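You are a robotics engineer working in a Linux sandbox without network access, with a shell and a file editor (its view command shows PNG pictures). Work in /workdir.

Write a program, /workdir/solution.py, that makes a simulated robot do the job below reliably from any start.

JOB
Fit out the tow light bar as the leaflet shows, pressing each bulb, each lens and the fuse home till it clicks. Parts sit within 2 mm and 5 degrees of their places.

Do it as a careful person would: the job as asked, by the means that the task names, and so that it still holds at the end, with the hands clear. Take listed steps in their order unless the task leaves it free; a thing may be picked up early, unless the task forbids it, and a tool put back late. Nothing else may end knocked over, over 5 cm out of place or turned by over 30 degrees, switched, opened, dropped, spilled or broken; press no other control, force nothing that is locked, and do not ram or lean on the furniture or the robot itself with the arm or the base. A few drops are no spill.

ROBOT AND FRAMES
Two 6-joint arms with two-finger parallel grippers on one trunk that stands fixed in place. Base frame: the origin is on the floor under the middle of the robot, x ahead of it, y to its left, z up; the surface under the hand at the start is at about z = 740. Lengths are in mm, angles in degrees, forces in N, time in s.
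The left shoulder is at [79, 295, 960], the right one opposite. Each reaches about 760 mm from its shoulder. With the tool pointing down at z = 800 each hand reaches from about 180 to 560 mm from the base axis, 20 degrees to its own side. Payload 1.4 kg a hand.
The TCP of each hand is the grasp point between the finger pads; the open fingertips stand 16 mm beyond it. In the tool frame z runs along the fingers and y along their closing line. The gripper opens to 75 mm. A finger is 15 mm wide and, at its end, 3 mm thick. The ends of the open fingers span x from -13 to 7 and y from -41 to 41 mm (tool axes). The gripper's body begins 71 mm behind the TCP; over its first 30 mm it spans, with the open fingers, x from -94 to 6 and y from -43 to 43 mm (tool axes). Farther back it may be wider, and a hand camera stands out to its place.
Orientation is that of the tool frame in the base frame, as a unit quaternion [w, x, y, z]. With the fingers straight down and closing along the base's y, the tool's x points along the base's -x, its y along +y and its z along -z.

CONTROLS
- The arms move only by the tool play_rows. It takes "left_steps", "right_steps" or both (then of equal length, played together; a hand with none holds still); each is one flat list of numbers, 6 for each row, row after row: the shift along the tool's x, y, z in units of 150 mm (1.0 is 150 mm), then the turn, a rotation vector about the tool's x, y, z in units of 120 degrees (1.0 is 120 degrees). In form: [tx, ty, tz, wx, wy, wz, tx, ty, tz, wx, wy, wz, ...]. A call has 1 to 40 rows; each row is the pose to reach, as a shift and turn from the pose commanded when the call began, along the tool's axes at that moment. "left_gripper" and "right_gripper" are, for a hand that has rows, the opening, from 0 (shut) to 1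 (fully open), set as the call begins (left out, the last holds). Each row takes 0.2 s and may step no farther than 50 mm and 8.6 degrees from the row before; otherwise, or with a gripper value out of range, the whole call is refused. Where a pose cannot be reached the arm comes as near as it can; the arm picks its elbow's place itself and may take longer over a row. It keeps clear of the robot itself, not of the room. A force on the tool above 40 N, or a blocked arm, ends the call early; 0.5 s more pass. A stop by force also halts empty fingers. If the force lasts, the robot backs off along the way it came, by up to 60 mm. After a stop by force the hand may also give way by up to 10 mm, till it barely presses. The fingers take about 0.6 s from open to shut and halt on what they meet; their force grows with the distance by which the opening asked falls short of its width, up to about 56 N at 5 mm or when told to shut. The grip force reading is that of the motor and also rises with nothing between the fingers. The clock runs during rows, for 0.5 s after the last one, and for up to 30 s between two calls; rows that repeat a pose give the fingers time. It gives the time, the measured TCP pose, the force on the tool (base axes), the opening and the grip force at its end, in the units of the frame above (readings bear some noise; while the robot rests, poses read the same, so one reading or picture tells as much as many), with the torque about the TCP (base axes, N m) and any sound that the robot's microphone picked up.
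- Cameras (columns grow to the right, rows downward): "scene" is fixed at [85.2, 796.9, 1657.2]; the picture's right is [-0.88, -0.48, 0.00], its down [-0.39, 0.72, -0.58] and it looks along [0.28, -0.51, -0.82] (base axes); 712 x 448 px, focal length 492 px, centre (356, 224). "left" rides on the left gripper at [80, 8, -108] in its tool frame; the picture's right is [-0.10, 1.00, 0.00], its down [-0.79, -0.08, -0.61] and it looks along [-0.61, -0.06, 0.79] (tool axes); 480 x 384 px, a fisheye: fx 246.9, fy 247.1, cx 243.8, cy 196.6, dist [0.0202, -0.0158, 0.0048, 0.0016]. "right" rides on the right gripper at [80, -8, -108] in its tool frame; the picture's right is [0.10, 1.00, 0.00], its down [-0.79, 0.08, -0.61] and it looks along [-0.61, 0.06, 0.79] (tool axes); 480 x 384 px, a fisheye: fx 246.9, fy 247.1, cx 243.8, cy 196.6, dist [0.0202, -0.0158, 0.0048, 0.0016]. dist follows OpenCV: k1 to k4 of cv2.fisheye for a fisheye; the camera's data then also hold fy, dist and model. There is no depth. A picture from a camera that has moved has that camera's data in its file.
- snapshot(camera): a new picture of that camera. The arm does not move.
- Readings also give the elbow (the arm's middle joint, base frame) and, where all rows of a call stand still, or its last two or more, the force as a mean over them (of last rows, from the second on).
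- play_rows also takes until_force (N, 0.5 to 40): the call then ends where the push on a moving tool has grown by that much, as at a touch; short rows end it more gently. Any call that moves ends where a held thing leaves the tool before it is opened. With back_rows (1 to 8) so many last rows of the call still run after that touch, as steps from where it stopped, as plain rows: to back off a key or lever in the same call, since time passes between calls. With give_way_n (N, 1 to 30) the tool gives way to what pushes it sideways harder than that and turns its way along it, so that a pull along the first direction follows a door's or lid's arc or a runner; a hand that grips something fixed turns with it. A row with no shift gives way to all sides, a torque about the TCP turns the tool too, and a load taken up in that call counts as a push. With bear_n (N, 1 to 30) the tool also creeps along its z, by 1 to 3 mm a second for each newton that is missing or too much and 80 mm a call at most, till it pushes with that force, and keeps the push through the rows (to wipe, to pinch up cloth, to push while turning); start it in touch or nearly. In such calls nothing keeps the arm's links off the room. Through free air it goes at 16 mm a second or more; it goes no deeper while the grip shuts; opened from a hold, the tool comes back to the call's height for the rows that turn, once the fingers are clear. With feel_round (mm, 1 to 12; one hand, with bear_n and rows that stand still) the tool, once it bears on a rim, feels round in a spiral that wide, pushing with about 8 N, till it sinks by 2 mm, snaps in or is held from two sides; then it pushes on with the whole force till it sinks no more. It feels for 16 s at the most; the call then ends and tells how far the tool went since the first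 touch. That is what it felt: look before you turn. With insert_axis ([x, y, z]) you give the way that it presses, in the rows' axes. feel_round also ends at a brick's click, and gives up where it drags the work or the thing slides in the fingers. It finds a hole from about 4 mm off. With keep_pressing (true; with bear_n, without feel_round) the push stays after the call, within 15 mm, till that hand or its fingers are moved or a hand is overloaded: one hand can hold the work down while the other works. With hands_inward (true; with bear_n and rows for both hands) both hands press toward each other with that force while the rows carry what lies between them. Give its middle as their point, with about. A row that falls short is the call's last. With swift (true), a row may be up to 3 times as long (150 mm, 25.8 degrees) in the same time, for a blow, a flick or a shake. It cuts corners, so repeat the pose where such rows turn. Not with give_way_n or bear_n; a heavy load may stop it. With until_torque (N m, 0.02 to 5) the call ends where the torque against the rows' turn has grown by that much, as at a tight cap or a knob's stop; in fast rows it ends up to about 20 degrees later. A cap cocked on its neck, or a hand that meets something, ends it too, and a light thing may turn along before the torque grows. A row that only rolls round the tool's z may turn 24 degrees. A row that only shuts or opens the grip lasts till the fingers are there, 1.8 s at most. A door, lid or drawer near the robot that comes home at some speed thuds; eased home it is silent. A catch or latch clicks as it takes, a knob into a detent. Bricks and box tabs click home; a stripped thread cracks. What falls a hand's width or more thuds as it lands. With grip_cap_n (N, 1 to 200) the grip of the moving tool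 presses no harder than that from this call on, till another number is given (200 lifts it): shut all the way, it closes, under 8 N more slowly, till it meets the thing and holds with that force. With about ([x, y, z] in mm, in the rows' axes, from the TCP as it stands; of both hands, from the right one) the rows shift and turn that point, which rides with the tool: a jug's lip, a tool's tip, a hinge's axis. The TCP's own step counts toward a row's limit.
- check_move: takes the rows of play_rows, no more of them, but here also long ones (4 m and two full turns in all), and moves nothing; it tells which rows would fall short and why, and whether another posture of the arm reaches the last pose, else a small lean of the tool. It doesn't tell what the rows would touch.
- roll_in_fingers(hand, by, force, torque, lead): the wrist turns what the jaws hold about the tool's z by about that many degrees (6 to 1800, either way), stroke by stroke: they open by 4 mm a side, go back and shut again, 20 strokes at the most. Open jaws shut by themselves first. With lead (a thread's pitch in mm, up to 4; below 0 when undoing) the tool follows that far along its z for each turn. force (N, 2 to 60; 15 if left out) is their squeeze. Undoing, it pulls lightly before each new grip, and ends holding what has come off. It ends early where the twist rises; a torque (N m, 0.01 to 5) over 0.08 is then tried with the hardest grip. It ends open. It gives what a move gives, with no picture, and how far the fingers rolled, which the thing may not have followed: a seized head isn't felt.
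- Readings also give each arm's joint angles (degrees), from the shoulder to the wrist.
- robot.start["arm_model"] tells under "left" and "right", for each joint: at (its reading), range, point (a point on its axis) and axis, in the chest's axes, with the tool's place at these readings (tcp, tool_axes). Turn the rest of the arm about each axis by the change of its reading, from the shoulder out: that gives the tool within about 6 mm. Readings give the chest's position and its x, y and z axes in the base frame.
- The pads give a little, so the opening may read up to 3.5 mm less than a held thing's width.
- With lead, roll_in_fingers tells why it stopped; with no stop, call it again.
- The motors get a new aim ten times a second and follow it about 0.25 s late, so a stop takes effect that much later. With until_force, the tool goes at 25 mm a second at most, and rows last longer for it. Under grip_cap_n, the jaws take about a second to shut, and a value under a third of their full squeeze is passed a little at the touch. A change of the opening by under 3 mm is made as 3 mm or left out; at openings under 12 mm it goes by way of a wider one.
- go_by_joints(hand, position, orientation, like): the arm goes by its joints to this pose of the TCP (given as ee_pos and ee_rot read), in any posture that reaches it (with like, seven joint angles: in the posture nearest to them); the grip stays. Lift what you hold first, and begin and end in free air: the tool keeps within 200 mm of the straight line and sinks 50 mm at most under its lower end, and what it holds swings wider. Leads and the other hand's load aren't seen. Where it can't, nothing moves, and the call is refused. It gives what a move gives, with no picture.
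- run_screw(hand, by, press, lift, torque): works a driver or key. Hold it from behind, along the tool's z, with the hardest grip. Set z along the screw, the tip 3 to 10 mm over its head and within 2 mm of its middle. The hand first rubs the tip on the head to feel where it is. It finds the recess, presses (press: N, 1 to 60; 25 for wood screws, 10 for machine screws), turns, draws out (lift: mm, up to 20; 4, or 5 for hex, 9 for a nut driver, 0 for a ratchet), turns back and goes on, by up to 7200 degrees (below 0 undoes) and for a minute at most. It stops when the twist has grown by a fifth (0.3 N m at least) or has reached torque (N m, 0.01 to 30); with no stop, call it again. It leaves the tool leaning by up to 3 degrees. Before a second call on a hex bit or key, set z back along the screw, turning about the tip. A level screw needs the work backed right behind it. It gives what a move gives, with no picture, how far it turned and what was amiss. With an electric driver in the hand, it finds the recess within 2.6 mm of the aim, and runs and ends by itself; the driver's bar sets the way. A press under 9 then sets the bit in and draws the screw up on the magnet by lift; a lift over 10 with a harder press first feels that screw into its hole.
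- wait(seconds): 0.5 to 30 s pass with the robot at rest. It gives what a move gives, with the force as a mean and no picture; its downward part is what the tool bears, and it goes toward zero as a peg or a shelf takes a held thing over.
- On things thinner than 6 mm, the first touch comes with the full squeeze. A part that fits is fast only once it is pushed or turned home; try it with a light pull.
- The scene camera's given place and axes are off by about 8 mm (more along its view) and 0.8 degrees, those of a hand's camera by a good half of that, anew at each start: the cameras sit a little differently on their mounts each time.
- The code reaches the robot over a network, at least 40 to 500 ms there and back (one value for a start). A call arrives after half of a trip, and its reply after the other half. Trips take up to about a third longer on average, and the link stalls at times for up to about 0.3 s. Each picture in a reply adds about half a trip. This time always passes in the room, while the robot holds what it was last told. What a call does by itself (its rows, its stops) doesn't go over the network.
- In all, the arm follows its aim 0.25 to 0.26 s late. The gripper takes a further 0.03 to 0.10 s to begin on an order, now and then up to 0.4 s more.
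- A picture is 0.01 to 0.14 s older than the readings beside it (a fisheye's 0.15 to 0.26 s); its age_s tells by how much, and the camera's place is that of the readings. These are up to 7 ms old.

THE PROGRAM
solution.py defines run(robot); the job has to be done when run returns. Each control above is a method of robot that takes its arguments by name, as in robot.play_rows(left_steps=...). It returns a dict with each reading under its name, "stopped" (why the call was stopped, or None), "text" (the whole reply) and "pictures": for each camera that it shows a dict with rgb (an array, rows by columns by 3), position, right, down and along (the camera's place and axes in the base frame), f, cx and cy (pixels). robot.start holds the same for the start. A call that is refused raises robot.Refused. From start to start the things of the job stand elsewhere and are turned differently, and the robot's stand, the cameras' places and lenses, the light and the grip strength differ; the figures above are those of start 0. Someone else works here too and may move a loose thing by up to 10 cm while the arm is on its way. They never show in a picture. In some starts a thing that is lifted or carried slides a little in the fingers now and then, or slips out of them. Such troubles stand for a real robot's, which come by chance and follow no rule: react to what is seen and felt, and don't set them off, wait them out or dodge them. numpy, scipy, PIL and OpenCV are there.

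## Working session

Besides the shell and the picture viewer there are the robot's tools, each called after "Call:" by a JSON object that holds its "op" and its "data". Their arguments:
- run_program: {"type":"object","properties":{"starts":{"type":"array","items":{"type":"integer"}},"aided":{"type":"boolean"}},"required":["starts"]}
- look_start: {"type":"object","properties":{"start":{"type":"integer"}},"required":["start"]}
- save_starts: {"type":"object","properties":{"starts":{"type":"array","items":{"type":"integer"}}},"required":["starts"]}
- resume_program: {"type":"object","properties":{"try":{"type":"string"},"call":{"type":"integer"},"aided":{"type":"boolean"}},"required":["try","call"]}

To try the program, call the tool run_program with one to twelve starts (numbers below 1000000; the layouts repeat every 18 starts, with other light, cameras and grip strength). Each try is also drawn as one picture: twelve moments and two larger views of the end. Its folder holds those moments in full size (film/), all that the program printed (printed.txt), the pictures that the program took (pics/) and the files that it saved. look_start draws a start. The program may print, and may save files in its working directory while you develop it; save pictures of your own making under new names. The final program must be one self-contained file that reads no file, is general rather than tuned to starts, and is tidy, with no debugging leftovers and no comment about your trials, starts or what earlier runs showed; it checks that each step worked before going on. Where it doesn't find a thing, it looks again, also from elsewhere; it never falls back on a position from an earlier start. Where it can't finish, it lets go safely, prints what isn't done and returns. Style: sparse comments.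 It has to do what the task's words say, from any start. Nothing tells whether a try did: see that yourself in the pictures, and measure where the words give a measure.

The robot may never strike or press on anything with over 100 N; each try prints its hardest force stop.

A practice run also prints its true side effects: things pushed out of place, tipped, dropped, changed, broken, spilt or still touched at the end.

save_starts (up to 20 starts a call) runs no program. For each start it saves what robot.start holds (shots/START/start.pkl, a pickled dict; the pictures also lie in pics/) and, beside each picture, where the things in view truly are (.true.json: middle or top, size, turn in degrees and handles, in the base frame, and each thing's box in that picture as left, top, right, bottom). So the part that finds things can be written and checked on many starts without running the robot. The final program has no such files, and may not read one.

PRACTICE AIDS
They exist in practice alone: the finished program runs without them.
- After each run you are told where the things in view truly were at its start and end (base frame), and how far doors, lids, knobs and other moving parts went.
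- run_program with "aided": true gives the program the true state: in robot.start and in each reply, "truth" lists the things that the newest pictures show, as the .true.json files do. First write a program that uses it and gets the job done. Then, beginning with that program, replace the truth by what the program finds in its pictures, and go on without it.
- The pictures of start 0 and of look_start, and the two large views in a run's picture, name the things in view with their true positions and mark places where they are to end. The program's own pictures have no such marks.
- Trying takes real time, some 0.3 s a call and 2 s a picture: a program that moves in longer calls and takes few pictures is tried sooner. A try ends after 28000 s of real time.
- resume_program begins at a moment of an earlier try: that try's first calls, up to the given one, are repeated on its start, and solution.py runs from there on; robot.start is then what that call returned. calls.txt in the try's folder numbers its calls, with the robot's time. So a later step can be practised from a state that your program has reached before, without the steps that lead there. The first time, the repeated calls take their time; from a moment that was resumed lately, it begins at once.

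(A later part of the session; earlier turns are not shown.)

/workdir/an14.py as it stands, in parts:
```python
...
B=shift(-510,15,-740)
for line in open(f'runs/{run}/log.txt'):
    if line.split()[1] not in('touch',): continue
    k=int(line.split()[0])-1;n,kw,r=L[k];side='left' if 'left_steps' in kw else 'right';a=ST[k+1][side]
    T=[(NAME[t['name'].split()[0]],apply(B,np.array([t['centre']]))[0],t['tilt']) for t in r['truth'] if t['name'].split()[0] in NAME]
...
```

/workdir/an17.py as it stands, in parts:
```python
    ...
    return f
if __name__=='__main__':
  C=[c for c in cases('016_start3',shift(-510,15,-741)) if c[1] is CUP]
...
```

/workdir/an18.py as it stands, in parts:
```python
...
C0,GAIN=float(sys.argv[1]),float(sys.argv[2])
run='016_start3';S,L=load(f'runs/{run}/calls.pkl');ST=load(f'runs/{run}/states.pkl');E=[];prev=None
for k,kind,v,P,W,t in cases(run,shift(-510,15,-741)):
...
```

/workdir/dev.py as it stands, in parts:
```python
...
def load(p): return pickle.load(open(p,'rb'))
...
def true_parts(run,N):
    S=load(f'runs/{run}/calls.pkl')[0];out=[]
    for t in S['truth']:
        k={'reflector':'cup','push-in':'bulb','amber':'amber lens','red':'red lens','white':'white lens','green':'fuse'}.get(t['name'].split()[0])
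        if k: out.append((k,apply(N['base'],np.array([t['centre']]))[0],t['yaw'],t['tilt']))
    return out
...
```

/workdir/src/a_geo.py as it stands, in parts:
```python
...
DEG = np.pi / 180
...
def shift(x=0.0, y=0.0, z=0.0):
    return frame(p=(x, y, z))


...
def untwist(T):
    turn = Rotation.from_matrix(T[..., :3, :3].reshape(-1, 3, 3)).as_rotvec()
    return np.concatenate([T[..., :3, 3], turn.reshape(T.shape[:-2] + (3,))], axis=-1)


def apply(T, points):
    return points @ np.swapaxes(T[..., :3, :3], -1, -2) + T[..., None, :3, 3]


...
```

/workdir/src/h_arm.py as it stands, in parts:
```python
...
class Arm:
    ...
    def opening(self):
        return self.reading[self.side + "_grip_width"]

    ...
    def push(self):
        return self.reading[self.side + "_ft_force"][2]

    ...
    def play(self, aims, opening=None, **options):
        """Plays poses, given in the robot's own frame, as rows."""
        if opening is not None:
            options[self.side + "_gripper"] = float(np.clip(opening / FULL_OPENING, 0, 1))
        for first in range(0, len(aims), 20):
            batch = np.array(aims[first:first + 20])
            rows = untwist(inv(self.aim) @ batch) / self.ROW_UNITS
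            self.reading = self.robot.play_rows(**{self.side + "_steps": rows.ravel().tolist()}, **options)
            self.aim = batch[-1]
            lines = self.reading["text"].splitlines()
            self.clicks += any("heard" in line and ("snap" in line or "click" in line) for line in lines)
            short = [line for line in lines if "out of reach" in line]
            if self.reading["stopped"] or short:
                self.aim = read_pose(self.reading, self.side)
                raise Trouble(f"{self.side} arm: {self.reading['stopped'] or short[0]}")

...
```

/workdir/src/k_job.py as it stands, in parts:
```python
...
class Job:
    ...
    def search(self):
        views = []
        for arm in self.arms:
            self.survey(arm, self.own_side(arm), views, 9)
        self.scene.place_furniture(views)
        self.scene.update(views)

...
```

```bash
cd /workdir; for r in runs/018_*; do echo "== $r $(ls -la --time-style=full-iso $r/calls.pkl | awk '{print $7}' | cut -c1-8)"; grep TROUBLE $r/log.txt | cut -d' ' -f1,3- | cut -c1-95 | awk '{k=$0; sub(/^[0-9]+ /,"",k); if(k==p){n++} else {if(n) print "   (x" n+1 ")"; n=0; print}; p=k} END{if(n) print "   (x" n+1 ")"}' | head -14; done
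```

```text
== runs/018_start0 02:30:15
427 bulb 4 does not go in
439 in recovery: left arm: held back
634 no bulb to be had
777 red lens 4 does not click
   (x2)
1019 right arm: stopped in row 7 (right hand): the arm was blocked (hand on something outside);
1022 in recovery: right arm: held back
1076 right arm: stopped in row 7 (right hand): the arm was blocked (hand on something outside);
1079 in recovery: right arm: held back
1121 right arm: stopped in row 7 (right hand): the arm was blocked (hand on something outside);
1124 in recovery: right arm: held back
1168 right arm: stopped in row 7 (right hand): the arm was blocked (hand on something outside);
1171 in recovery: right arm: held back
1216 right arm: stopped in row 7 (right hand): the arm was blocked (hand on something outside);
== runs/018_start1 02:18:16
358 left arm: stopped in row 5 (left hand): the held thing left the tool; the commanded pose is
359 in recovery: lost the bulb
655 left arm: stopped in row 7 (left hand): the arm was blocked (hand on something outside); th
658 in recovery: left arm: held back
722 left arm: stopped in row 7 (left hand): the arm was blocked (hand on something outside); th
725 in recovery: left arm: held back
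   (x2)
773 left arm: stopped in row 6 (left hand): the arm was blocked (hand on something outside); th
776 in recovery: left arm: held back
840 left arm: held back
866 left arm: left hand out of reach, approached as far as the arm can: row 1 (row 1: joint 4 a
875 left arm: left hand out of reach, approached as far as the arm can: row 2 (row 2: joint 4 a
911 no fuse to be had
   (x6)
== runs/018_start11 02:01:50
505 right arm: stopped in row 6 (right hand): the arm was blocked (hand on something outside); 
508 in recovery: right arm: held back
   (x2)
559 red lens 4 does not click
562 in recovery: right arm: right hand out of reach, approached as far as the arm can: row 3 (r
565 in recovery: right arm: held back
   (x3)
== runs/018_start12 01:54:47
208 the cup is no longer there
390 right arm: stopped in row 8 (right hand): the arm was blocked; the commanded pose is now th
393 in recovery: right arm: held back
438 right arm: stopped in row 8 (right hand): the arm was blocked; the commanded pose is now th
441 in recovery: right arm: held back
   (x2)
446 in recovery: right arm: right hand out of reach, approached as far as the arm can: row 6 (r
448 in recovery: right arm: stopped in row 4 (right hand): the held thing left the tool; the co
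== runs/018_start13 02:03:57
213 left arm: held back
217 in recovery: left arm: held back
   (x4)
269 no cup to be had
   (x3)
351 the cup is no longer there
353 in recovery: right arm: stopped in row 5 (right hand): the arm was blocked; the commanded p
356 in recovery: right arm: held back
   (x2)
405 no cup to be had
455 right arm: held back
510 no cup to be had
   (x6)
== runs/018_start14 01:53:25
329 left arm: stopped in row 8 (left hand): the arm was blocked (hand on something outside); th
332 in recovery: left arm: held back
392 left arm: stopped in row 8 (left hand): the arm was blocked (hand on something outside); th
395 in recovery: left arm: held back
   (x4)
== runs/018_start15 02:15:44
68 the cup is no longer there
597 red lens 4 does not click
711 amber lens 1 does not click
805 right arm: stopped in row 7 (right hand): the arm was blocked (hand on something outside); 
808 in recovery: right arm: held back
852 right arm: stopped in row 7 (right hand): the arm was blocked (hand on something outside); 
855 in recovery: right arm: held back
   (x2)
905 right arm: stopped in row 6 (right hand): the arm was blocked (hand on something outside); 
908 in recovery: right arm: held back
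949 right arm: stopped in row 7 (right hand): the arm was blocked (hand on something outside); 
952 in recovery: right arm: held back
994 right arm: stopped in row 7 (right hand): the arm was blocked (hand on something outside); 
997 in recovery: right arm: held back
== runs/018_start16 02:15:08
463 right arm: stopped in row 8 (right hand): the arm was blocked (hand on something outside); 
507 left arm: stopped in row 8 (left hand): the arm was blocked; the commanded pose is now the 
552 left arm: held back
560 in recovery: left arm: left hand out of reach, approached as far as the arm can: row 1 (row
571 the bulb is no longer there
643 left arm: stopped in row 4 (left hand): the force on the tool passed its limit at 44 N (the
646 in recovery: left arm: held back
   (x3)
754 left arm: held back
757 in recovery: left arm: held back
801 left arm: held back
805 in recovery: left arm: held back
806 in recovery: left arm: stopped in row 6 (left hand): the arm was blocked (hand on something
810 in recovery: left arm: held back
== runs/018_start2 02:31:43
150 lost the cup
569 bulb 4 does not go in
581 in recovery: right arm: held back
623 the bulb is no longer there
741 white lens 3 does not click
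835 red lens 4 does not click
997 no room to take the fuse this way
1049 no fuse to be had
1057 no room to take the fuse this way
1111 no fuse to be had
   (x10)
== runs/018_start3 02:19:23
443 the white lens is no longer there
533 right arm: stopped in row 6 (right hand): the arm was blocked (hand on something outside); 
536 in recovery: right arm: held back
   (x2)
695 no red lens to be had
   (x2)
774 right arm: right hand out of reach, approached as far as the arm can: row 1 (row 1: the arm
817 no red lens to be had
   (x9)
```

```bash
cd /workdir
cat > pr.py <<'E'
import sys,glob,re
for r in sorted(glob.glob(f'runs/{sys.argv[1]}_*')):
    out=[];cur=None
    for l in open(r+'/log.txt'):
        w=l.split()
        if len(w)<2: continue
        if w[1]=='MOVE':
            m=re.search(r'\] (left|right) \S+ (.*) (\S+)$',l);cur=[m.group(2).replace(' lens','').replace(' ','')+m.group(1)[0].upper()+m.group(3)[:2],None,'']
            if '[' not in cur[0] and 'cup' not in cur[0]: out.append(cur)
        if w[1]=='press': 
            v=re.findall(r'-?\d+\.?\d*',l);cur[1]=f'{float(v[1]):.0f}/{float(v[7]):.0f}z{float(v[4]):.0f}'+('*' if v[8]!='0' else '')
        if w[1]=='TROUBLE' and cur and 'recovery' not in l: cur[2]+=' BLK' if 'blocked' in l else ' NOCLICK' if 'click' in l else ' T'
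    print(r[9:],'; '.join(f'{a} {b}{c}' for a,b,c in out if b))
E
python pr.py 018
```

```text
start0 bulb1L60 18/18z32*; bulb4L56 21/21z27*; bulb3L56 18/20z32*; bulb2L56 18/18z34* T; bulb5L60 15/17z35*; white3L12 18/18z36*; red4L12 33/32z26 NOCLICK; red4L12 33/33z28 NOCLICK; red4L12 21/21z35*; red2L44 15/15z34*; amber5L12 18/17z35*; amber1R32 18/18z32*; fuseR60 24/29z22 BLK; fuseR56 21/25z25 BLK; fuseR56 21/24z25 BLK; fuseR56 24/30z24 BLK; fuseR56 21/24z25 BLK; fuseR56 21/25z24 BLK; fuseR56 24/29z23 BLK; fuseR56 21/24z25 BLK; fuseR56 24/29z24 BLK; fuseR56 21/25z24 BLK; fuseR56 21/25z24 BLK; fuseR56 24/29z23 BLK; fuseR56 21/27z24 BLK
start1 bulb1L56 15/17z35*; bulb4L64 15/15z36*; bulb5L76 15/15z36*; bulb2L56 21/20z28*; bulb3L56 15/14z35*; white3L32 21/18z31*; red2L0. 18/18z37*; red4L4. 18/17z34*; amber1L28 18/16z32*; amber5L52 18/18z30*; fuseL72 24/24z21 BLK; fuseL64 21/30z22 BLK; fuseL60 24/34z21 BLK; fuseL60 12/18z30* T T T T T T T T T
start11 bulb3R48 15/14z38*; bulb5R56 15/15z37*; bulb1R56 15/17z39*; bulb4L72 18/18z35*; bulb2L64 18/19z30*; white3R8. 15/14z38*; red2R8. 18/17z36*; red4R48 27/33z29 BLK; red4R12 33/38z29 NOCLICK
start12 bulb3L56 18/18z34*; bulb1L52 15/15z35*; bulb5R60 18/20z36 BLK; bulb5R60 18/18z36 BLK
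start13 
start14 bulb3R56 18/19z32*; bulb5L56 18/19z34*; bulb4L76 12/16z38 BLK; bulb4L72 15/17z34 BLK
start15 bulb2L56 21/23z29*; bulb4L52 18/19z33*; bulb1L60 15/16z34*; bulb3L56 18/20z34*; bulb5R56 18/20z33*; white3R36 15/15z35*; red2R8. 15/14z38*; red4L16 33/33z26 NOCLICK; red4L16 18/18z33*; amber5L8. 18/16z36*; amber1R8. 33/32z30 NOCLICK; amber1R8. 30/29z33*; fuseR72 21/22z25 BLK; fuseR68 21/29z24 BLK; fuseR68 21/28z25 BLK; fuseR68 21/26z25 BLK; fuseR68 21/29z25 BLK; fuseR68 21/28z24 BLK; fuseR68 21/28z24 BLK; fuseR68 12/13z31*
start16 bulb1R56 15/15z37*; bulb2R68 6/2z42 BLK; bulb4L60 18/19z30 BLK; bulb4L56 18/18z28* T; bulb5L56 27/34z3 T; bulb5R76 18/17z33*; bulb3L64 9/13z35* T; bulb2R56 15/16z36* T T T T
start2 bulb2R56 15/15z38*; bulb5R52 18/18z31*; bulb3L68 21/20z26*; bulb4R52 21/21z28*; bulb1R52 15/16z37*; white3R24 33/35z24 NOCLICK; white3L16 18/18z36*; red4L20 33/34z27 NOCLICK; red4L8. 18/18z37*; red2R24 18/18z36*; amber5L4. 18/18z36*; amber1R8. 21/21z36*
start3 bulb5R56 18/19z31*; bulb3R56 18/18z32*; bulb1L56 18/18z32*; bulb2L52 18/20z32*; bulb4R48 15/15z36*; white3R40 30/33z22 BLK; white3L24 15/15z35*; red4L12 18/17z36* T T T T T T T T T T T T
```

```bash
cd /workdir; cat > tr.py <<'E'
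"""python tr.py RUN a b: per-call trace with the truth of the held/nearest part"""
from dev import *
np.set_printoptions(precision=1)
NAME={'reflector':'cup','push-in':'bulb','amber':'amber lens','red':'red lens','white':'white lens','green':'fuse'}
CZ={'cup':-5.5,'bulb':-7.7,'fuse':-6.3}
def barframe(ST):
    b=ST[max(ST)]['base'];p=-b[:3,3];return shift(-(510 if p[0]<535 else 560),-(round((p[1]-35)/50)*50+35),-741)
def truths(r,B): return [(NAME[t['name'].split()[0]],apply(B,np.array([t['centre']]))[0],t['tilt'],t['yaw']) for t in r.get('truth',[]) if t['name'].split()[0] in NAME]
def f(v): return '['+' '.join(f'{x:.1f}' for x in v)+']'
if __name__=='__main__':
  run=sys.argv[1];S,L=load(f'runs/{run}/calls.pkl');ST=load(f'runs/{run}/states.pkl');B=barframe(ST)
  notes={}
  for l in open(f'runs/{run}/log.txt'):
    if l.strip(): notes.setdefault(int(l.split()[0]),[]).append(l.split(None,1)[1].strip())
  for a,b in zip(sys.argv[2::2],sys.argv[3::2]):
   for k in range(int(a)-1,int(b)):
    n,kw,r=L[k];extra=' | '.join(x[:60] for x in notes.get(k+1,[]) if x.split()[0] not in('step','touch'))
    if n!='play_rows': print(k+1,n,extra);continue
    side='left' if 'left_steps' in kw else 'right';s=ST.get(k+1,ST[k])[side];ld=s['load'] or ST[k][side]['load'];T=truths(r,B)
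    c=(s['pose']@ld[1]@[0,0,CZ.get(ld[0],12.5),1])[:3] if ld else s['pose'][:3,3]
    T=[t for t in T if not ld or t[0]==ld[0]];t=min(T,key=lambda t:norm(t[1]-c)) if T else None
    o=np.array([0,0,0]) if abs(c[0])>25 else np.array([0,-245 if c[1]<-215 else round(c[1]/85)*85,0])
    tilt=f(untwist(s['pose']@ld[1])[3:5]/DEG) if ld and (s['pose']@ld[1])[2,2]>.7 else ''
    print(k+1,side[0],f(c-o),tilt,'true',*((t[0][:3] if not ld else '',f(t[1]-o).replace('.0',''),t[2]) if t else ()),'F',f(r[side+'_ft_force']),'w',r[side+'_grip_width'],'SNAP'*('heard' in r['text']),(r['stopped'] or '')[15:50],extra[:40] if not extra.startswith('press') else '')
    if k+1==int(b): print()
E
python tr.py 018_start15 578 600
```

```text
578 l [-0.8 1.2 87.4] [0.1 0.2] true  [-2 1 88] 0 F [-0.3 -0.7 0.5] w 50.2   
579 l [0.7 -0.1 89.8] [-0.3 -0.2] true  [0 0 90] 0 F [-0.4 0.2 -0.2] w 50.2   
580 l [1.0 -1.1 89.1] [-0.3 -0.3] true  [0 0 90] 0 F [-0.1 0.6 -0.4] w 50.2   
581 l [-1.4 0.9 86.1] [0.3 0.4] true  [-2 1 86] 1 F [0.4 0.5 -0.9] w 50.2   
582 l [0.1 -0.2 82.2] [-0.1 -0.1] true  [-1 0 82] 0 F [1.3 -0.1 -0.9] w 50.2   
583 l [0.2 -1.3 81.7] [-0.3 -0.2] true  [0 0 82] 0 F [-1.0 0.3 -0.4] w 50.2   
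584 l [0.3 0.4 76.2] [0.1 0.2] true  [-1 0 77] 0 F [-1.4 0.4 0.4] w 50.2   
585 l [0.5 -0.5 69.5] [-0.0 -0.2] true  [0 0 70] 0 F [0.1 0.3 1.6] w 50.2   
586 l [0.4 -0.0 67.9] [0.3 0.0] true  [0 0 70] 0 F [-0.3 -1.0 6.3] w 50.2   
587 l [-0.2 0.3 67.1] [0.3 0.0] true  [0 0 70] 0 F [0.3 0.0 8.8] w 50.2   
588 l [-0.5 -0.1 66.5] [0.2 -0.1] true  [0 0 70] 0 F [0.3 0.1 12.3] w 50.2   
589 l [-0.7 -0.3 65.6] [0.3 0.0] true  [0 0 70] 0 F [0.3 -0.8 15.3] w 50.2   
590 l [-0.9 -0.2 65.0] [0.3 0.0] true  [0 0 70] 0 F [0.7 0.0 18.2] w 50.2   
591 l [-1.3 -0.3 64.3] [0.4 0.2] true  [0 0 70] 0 F [0.1 0.4 20.4] w 50.2   
592 l [-2.4 0.4 62.7] [0.6 0.4] true  [0 0 70] 0 F [-0.6 0.1 23.0] w 50.2   
593 l [-3.5 0.8 61.1] [0.6 0.4] true  [-1 0 70] 0 F [-0.6 1.2 27.4] w 50.2   
594 l [-4.7 1.8 55.6] [1.0 0.8] true  [-1 0 70] 0 F [-0.4 -0.8 28.6] w 50.2   
595 l [-5.5 1.4 54.8] [0.8 0.7] true  [-1 0 70] 1 F [-0.8 0.0 32.7] w 50.2   
596 l [-1.1 -1.0 67.5] [-0.3 -0.7] true  [-1 0 70] 1 F [2.2 -1.0 9.8] w 50.2   
597 l [0.3 -0.4 69.2] [0.1 -0.3] true  [0 0 70] 0 F [0.7 0.1 -0.6] w 50.2   TROUBLE red lens 4 does not click
598 l [0.7 -0.9 69.4] [0.1 -0.4] true  [0 0 70] 0 F [-0.9 0.5 -0.4] w 50.2   
599 l [1.0 -1.1 127.7] [-0.0 -0.5] true  [0 -1 128] 0 F [-0.8 -0.1 0.1] w 50.2   
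600 snapshot held 0.73 [-0.0 -0.1 0.2] [0.0 0.0 -0.0]
```

```bash
cd /workdir; python tr.py 018_start2 725 742 822 836; python tr.py 018_start15 790 809 1120 1135
```

```text
725 r [0.1 0.2 87.7] [-0.0 -0.2] true  [2 -1 87] 7 F [-0.2 0.1 0.0] w 50.2   
726 r [0.1 1.4 86.5] [0.1 -0.5] true  [2 0 86] 6 F [0.1 -0.4 0.0] w 50.2   
727 r [0.5 0.2 82.6] [0.1 -0.2] true  [2 0 82] 6 F [0.4 0.5 0.3] w 50.2   
728 r [0.6 0.3 78.0] [-0.0 -0.1] true  [2 0 78] 6 F [0.1 -0.1 1.0] w 50.2   
729 r [1.2 0.1 71.1] [0.2 -0.3] true  [2 0 71] 6 F [-0.4 0.4 1.8] w 50.2   
730 r [1.1 0.2 68.8] [-0.2 0.5] true  [2 1 70] 5 F [-0.5 0.0 4.7] w 50.2   
731 r [0.3 -0.2 67.1] [-0.4 0.7] true  [1 0 69] 2 F [-0.7 -0.3 7.6] w 50.2   
732 r [-0.5 -0.5 66.0] [-0.4 0.7] true  [1 0 68] 2 F [0.4 0.7 12.1] w 50.2   
733 r [-1.5 -0.9 64.5] [-0.8 1.1] true  [1 0 68] 1 F [0.5 -0.2 15.8] w 50.2   
734 r [-2.4 -1.6 63.5] [-0.8 1.1] true  [0 0 68] 1 F [-0.2 0.2 18.1] w 50.2   
735 r [-3.6 -3.3 61.3] [-1.1 1.5] true  [1 0 68] 1 F [-0.2 0.1 22.1] w 50.2   
736 r [-4.5 -3.4 60.3] [-1.1 1.6] true  [0 0 68] 1 F [-1.0 -1.4 24.0] w 50.2   
737 r [-6.0 -4.4 55.7] [-1.3 2.0] true  [0 0 68] 1 F [-0.2 -0.8 27.2] w 50.2   
738 r [-6.8 -4.9 53.5] [-1.3 2.0] true  [0 0 68] 0 F [-2.4 -1.4 30.3] w 50.2   
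739 r [-7.1 -5.1 52.8] [-1.4 2.3] true  [0 0 68] 0 F [-2.8 -2.0 34.7] w 50.2   
740 r [-1.9 -2.2 65.2] [-0.1 -0.4] true  [0 0 68] 1 F [0.7 0.8 12.4] w 50.2   
741 r [0.8 1.3 69.7] [-0.1 0.3] true  [1 0 69] 1 F [-0.2 -0.8 -0.6] w 50.2   TROUBLE white lens 3 does not click
742 r [1.1 1.2 70.9] [-0.3 0.7] true  [1 0 70] 1 F [-0.4 0.2 0.0] w 50.2   

822 l [0.3 -0.7 77.1] [-0.2 -0.2] true  [0 0 77] 0 F [-0.7 -0.5 0.3] w 50.5   
823 l [0.6 -0.8 69.0] [0.3 0.1] true  [0 0 69] 0 F [-0.2 0.4 -0.8] w 50.5   
824 l [-0.0 -0.6 68.2] [0.1 0.2] true  [0 0 69] 0 F [-0.2 -0.6 5.1] w 50.5   
825 l [-0.1 -0.4 67.3] [0.3 0.3] true  [0 0 69] 0 F [-0.2 -0.5 7.1] w 50.5   
826 l [-0.9 -0.7 66.8] [0.3 0.3] true  [0 0 69] 0 F [0.0 -0.1 11.7] w 50.5   
827 l [-1.0 -0.0 66.4] [0.1 0.1] true  [0 0 69] 0 F [0.1 0.4 14.9] w 50.5   
828 l [-1.7 -0.7 65.2] [0.3 0.5] true  [0 0 68] 0 F [-0.4 0.3 18.1] w 50.5   
829 l [-2.3 0.3 64.4] [0.3 0.2] true  [0 0 68] 0 F [-0.2 0.4 20.4] w 50.5   
830 l [-4.5 0.8 62.4] [0.3 0.8] true  [0 0 68] 0 F [-0.5 0.5 23.5] w 50.5   
831 l [-5.5 0.3 59.7] [0.3 1.5] true  [0 0 68] 0 F [-0.8 1.3 26.0] w 50.5   
832 l [-6.5 1.5 56.7] [0.4 1.7] true  [0 0 68] 0 F [-0.7 0.5 30.6] w 50.5   
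833 l [-6.8 2.0 55.9] [0.4 1.7] true  [0 0 68] 0 F [-2.1 0.6 34.3] w 50.5   
834 l [-0.4 0.3 66.9] [-0.0 -0.5] true  [0 0 68] 0 F [1.4 0.6 7.8] w 50.5   
835 l [0.4 -0.5 69.2] [0.2 -0.3] true  [0 0 69] 1 F [-0.2 -1.4 1.0] w 50.5   TROUBLE red lens 4 does not click
836 l [0.5 -0.2 69.4] [0.2 -0.3] true  [0 0 69] 1 F [-0.6 -0.6 1.0] w 50.5   

790 r [0.7 -0.8 76.3] [-0.1 -0.3] true  [1 -1 79] 1 F [0.0 -0.7 -0.3] w 28.4   
791 r [-1.0 0.8 72.5] [0.1 0.7] true  [0 0 75] 0 F [-1.0 0.5 -0.4] w 28.4   
792 r [1.2 0.6 75.5] [-0.0 -0.3] true  [2 0 78] 1 F [0.0 0.4 -0.5] w 28.4   
793 r [0.8 -0.0 75.9] [-0.0 -0.5] true  [1 0 79] 1 F [0.4 -1.3 -0.9] w 28.4   
794 r [-1.0 0.5 71.9] [-0.0 0.3] true  [0 0 75] 0 F [-0.1 -0.2 -0.3] w 28.4   
795 r [-0.8 0.5 66.8] [-0.0 0.3] true  [0 0 70] 0 F [0.2 0.0 -0.4] w 28.4   
796 r [-0.3 0.0 63.8] [-0.0 -0.0] true  [0 0 67] 1 F [-4.7 0.1 2.9] w 28.4   
797 r [-0.6 -0.2 61.7] [0.0 -0.3] true  [0 0 65] 1 F [-4.5 0.1 2.0] w 28.4   
798 r [-0.7 -0.4 59.4] [-0.1 -0.5] true  [0 0 62] 1 F [-5.8 0.1 5.2] w 28.4   
799 r [-1.9 -0.6 57.7] [-0.1 0.1] true  [0 0 62] 1 F [1.3 -0.7 4.4] w 28.4   
800 r [-2.6 -0.8 55.0] [-0.0 0.7] true  [0 0 61] 1 F [1.2 0.3 8.2] w 28.4   
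801 r [-4.1 -0.6 52.1] [0.1 1.1] true  [0 0 60] 1 F [-0.4 0.4 11.3] w 28.4   
802 r [-4.8 0.7 49.1] [0.3 1.0] true  [0 0 58] 1 F [-3.9 -0.7 17.1] w 28.4   
803 r [-6.8 -0.4 47.3] [0.3 1.0] true  [0 0 58] 1 F [-3.3 1.0 19.8] w 28.4   
804 r [-8.9 0.8 42.4] [0.2 1.5] true  [0 0 58] 1 F [-4.8 0.4 22.3] w 28.4   
805 r [-1.6 1.0 55.4] [0.3 -2.6] true  [-1 0 59] 3 F [0.8 1.1 9.8] w 28.4  7 (right hand): the arm was blocked TROUBLE right arm: stopped in row 7 (rig
806 r [-1.5 0.7 55.4] [0.2 -2.6] true  [-1 0 59] 3 F [-4.3 0.1 3.8] w 28.4   
807 r [-5.6 0.4 98.0] [0.3 1.1] true  [-4 0 100] 4 F [0.3 0.0 0.1] w 28.4   
808 r [-10.6 1.7 83.8] [0.4 4.6] true  [-9 1 86] 1 F [-0.4 -0.5 0.6] w 28.4   TROUBLE in recovery: right arm: held bac
809 r [-17.0 1.1 70.0] [0.3 8.3] true  [-16 0 72] 3 F [-0.5 0.1 0.0] w 28.4   

1120 snapshot bar 48 0.40 [-0.7 0.1 -1.7] | held 0.76 [-0.3 0.0 0.1] [-0.0 -0.0 0.0]
1121 r [-3.3 -0.5 74.2] [-0.0 0.6] true  [-3 -1 76] 1 F [0.8 -0.2 0.9] w 28.4   
1122 r [0.8 -0.2 74.9] [0.1 -0.0] true  [1 -1 77] 0 F [0.4 -1.2 0.0] w 28.4   
1123 r [0.4 -0.1 74.8] [0.1 0.2] true  [1 -1 77] 0 F [0.5 -0.6 -0.1] w 28.4   
1124 r [0.2 1.5 71.9] [-0.4 -0.3] true  [1 1 75] 1 F [0.5 0.1 0.0] w 28.4   
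1125 r [-0.8 0.6 68.5] [-0.0 -0.1] true  [0 1 71] 0 F [-0.2 0.4 0.1] w 28.4   
1126 r [-0.6 -0.5 65.1] [-0.1 -0.2] true  [0 0 68] 0 F [-1.5 0.9 1.2] w 28.4   
1127 r [-0.7 0.4 63.5] [0.3 -0.2] true  [0 0 66] 0 F [-3.3 -0.7 3.0] w 28.4   
1128 r [-0.3 0.8 59.6] [0.2 -0.2] true  [0 0 63] 0 F [-3.8 -0.9 3.0] w 28.4   
1129 r [-1.8 0.6 55.9] [0.2 1.7] true  [0 0 61] 1 F [-2.7 -1.1 8.3] w 28.4   
1130 r [-2.9 0.5 52.9] [0.3 2.2] true  [0 0 60] 1 F [-0.6 0.4 10.5] w 28.4   
1131 r [-4.1 0.2 48.0] [0.3 2.2] true  [0 0 56] 1 F [0.4 -0.3 12.6] w 28.4 SNAP  
1132 r [-0.4 -0.1 53.6] [0.2 2.0] true  [0 0 56] 2 F [1.5 -0.3 0.5] w 28.4   
1133 r [-0.4 -0.1 53.5] [0.3 2.0] true  [0 0 56] 2 F [1.7 -0.6 -0.2] w 28.4   end [-1.0 -0.2 36.5]
1134 r [-3.1 0.2 50.6] [0.2 2.7] true  [0 0 56] 2 F [0.1 0.1 0.1] w 40.3   
1135 r [-14.5 -0.1 112.1]  true fus [0 0 56] 2 F [-0.9 0.2 0.3] w 40.3   
```

```bash
cd /workdir && ls && wc -l src/*
```

```text
V3.pkl
V3b.pkl
an1.py
an10.py
an11.py
an12.py
an13.py
an14.py
an15.py
an16.py
an17.py
an18.py
an2.py
an3.py
an4.py
an5.py
an6.py
an7.py
an8.py
an9.py
bak
body.pkl
build.py
cal.pkl
cam.py
det.pkl
dev.py
devtail.py
fake.py
head.py
kin.py
maps.pkl
pics
pr.py
rp.py
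runs
shots
solution.py
src
start0
t1.py
t10.py
t11.py
t12.py
t13.py
t14.py
t15.py
t16.py
t2.py
t3.py
t4.py
t5.py
t6.py
t7.py
t8.py
t9.py
tools.py
tr.py
v
x1.py
x2.py
x3.py
x4.py
x5.py
x_common.py
  146 src/a_geo.py
  167 src/b_view.py
   69 src/c_bar.py
   53 src/d_hand.py
   90 src/e_model.py
  127 src/f_parts.py
  185 src/g_scene.py
  130 src/h_arm.py
   63 src/i_survey.py
  170 src/j_plan.py
  327 src/k_job.py
 1527 total
```

```bash
cd /workdir && cat src/h_arm.py
```

```text
# ------------------------------------------------------------------ motion

class Trouble(Exception):
    """A step did not go as planned."""


def between(a, b, stride, turn=7.5 * DEG):
    """Poses on the straight way from a to b, without a."""
    gap = untwist(inv(a) @ b)
    n = int(max(norm(gap[:3]) / stride, norm(gap[3:]) / turn)) + 1
    return list(a @ twist(np.outer(np.arange(1, n + 1) / n, gap)))


class Arm:
    ROW_UNITS = np.repeat([150, 120 * DEG], 3)

    def __init__(self, robot, side):
        self.robot, self.side = robot, side
        self.outward = 1 if side == "left" else -1
        self.model = ArmModel(robot.start, side)
        self.reading = robot.start
        self.aim = read_pose(robot.start, side)
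        self.fix = np.eye(4)
        self.load = None        # the part in the fingers, posed in the tool's frame
        self.clicks = 0

    @property
    def q(self):
        return joints_for(inv(self.model.base) @ read_pose(self.reading, self.side))

    @property
    def pose(self):
        return self.fix @ self.model.tool(self.q)

    @property
    def opening(self):
        return self.reading[self.side + "_grip_width"]

    @property
    def push(self):
        return self.reading[self.side + "_ft_force"][2]

    @property
    def foot(self):
        return (self.pose @ self.load.pose @ (0, 0, -self.load.kind.foot, 1))[:3]

    def balls(self, opening):
        balls = hand_balls(opening, self.model.mount())
        if self.load is None:
            return balls
        points = apply(self.load.pose, self.load.kind.hull[::5])
        points = np.broadcast_to(np.c_[points, np.zeros(len(points))], balls.shape[:-2] + (len(points), 4))
        return np.concatenate([balls, points], axis=-2)

    def aim_at(self, q):
        return self.model.base @ chain(q)[0]

    def joints(self, pose):
        return self.model.joints(inv(self.fix) @ pose)

    def play(self, aims, opening=None, **options):
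        """Plays poses, given in the robot's own frame, as rows."""
        if opening is not None:
            options[self.side + "_gripper"] = float(np.clip(opening / FULL_OPENING, 0, 1))
        for first in range(0, len(aims), 20):
            batch = np.array(aims[first:first + 20])
            rows = untwist(inv(self.aim) @ batch) / self.ROW_UNITS
            self.reading = self.robot.play_rows(**{self.side + "_steps": rows.ravel().tolist()}, **options)
            self.aim = batch[-1]
            lines = self.reading["text"].splitlines()
            self.clicks += any("heard" in line and ("snap" in line or "click" in line) for line in lines)
            short = [line for line in lines if "out of reach" in line]
            if self.reading["stopped"] or short:
                self.aim = read_pose(self.reading, self.side)
                raise Trouble(f"{self.side} arm: {self.reading['stopped'] or short[0]}")

    def move(self, aim, stride, rests=1, **options):
        self.play(between(self.aim, aim, stride, stride * DEG / 3) + [aim] * rests, **options)

    def glide(self, pose, stride=12.0, **options):
        """Moves straight by what the tool lacks of the pose, so that its lag is made up for."""
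        q = self.joints(pose) + joints_for(inv(self.model.base) @ self.aim) - self.q
        self.move(self.aim_at(np.clip(q, JOINT_LOW, JOINT_HIGH)), stride, **options)
        if norm(self.pose[:3, 3] - pose[:3, 3]) > 13:
            self.relax()
            raise Trouble(f"{self.side} arm: held back")

    def relax(self):
        self.move(read_pose(self.reading, self.side), 10.0)

    def settle(self, pose, within, tries=4):
        for _ in range(tries):
            gap = untwist(inv(self.pose) @ pose)
            if norm((pose - self.pose)[:3, 3] * (1, 1, 0.5)) < within and norm(gap[3:]) < 0.8 * DEG:
                break
            self.glide(self.pose @ twist(0.8 * gap))

    def press(self, pose, point, force):
        """Aims past a pose by as much as the soft joints need to push down at a point with this force."""
        q = self.joints(pose)
        torques = self.model.jacobian(q, point)[:3].T @ (-force * UP)
        self.move(self.aim_at(np.clip(q + torques / JOINT_STIFFNESS, JOINT_LOW, JOINT_HIGH)), 6.0, rests=2)

    def follow(self, waypoints, stride=35.0, **options):
        """Goes through joint readings, evenly in the joints."""
        self.fix = np.eye(4)
        aims, q = [self.aim], self.q
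        for goal in np.clip(waypoints, JOINT_LOW, JOINT_HIGH):
            fine = self.aim_at(np.linspace(q, goal, 200))
            steps = untwist(inv(fine[:-1]) @ fine[1:])
            lengths = np.maximum(norm(steps[:, :3], axis=1) / stride, norm(steps[:, 3:], axis=1) / (7 * DEG))
            rows = np.r_[0, np.cumsum(lengths)]
            for aim in fine[np.searchsorted(rows, np.linspace(0, rows[-1], int(rows[-1]) + 2)[1:] - 1e-9)]:
                aims += between(aims[-1], aim, 48.0, 8.4 * DEG)
            q = goal
        self.play(aims[1:] + aims[-1:] * 2, **options)

    def grip(self, opening, rows=4, **options):
        self.play([self.aim] * rows, opening, **options)

    def snapshot(self):
        return self.robot.snapshot(camera=self.side)["pictures"][self.side]

    def look(self):
        view = View(self.snapshot(), self.pose @ self.model.mount())
        view.arm, view.q = self, self.q
        cover_hand(view, self.pose, self.opening)
        return view
```

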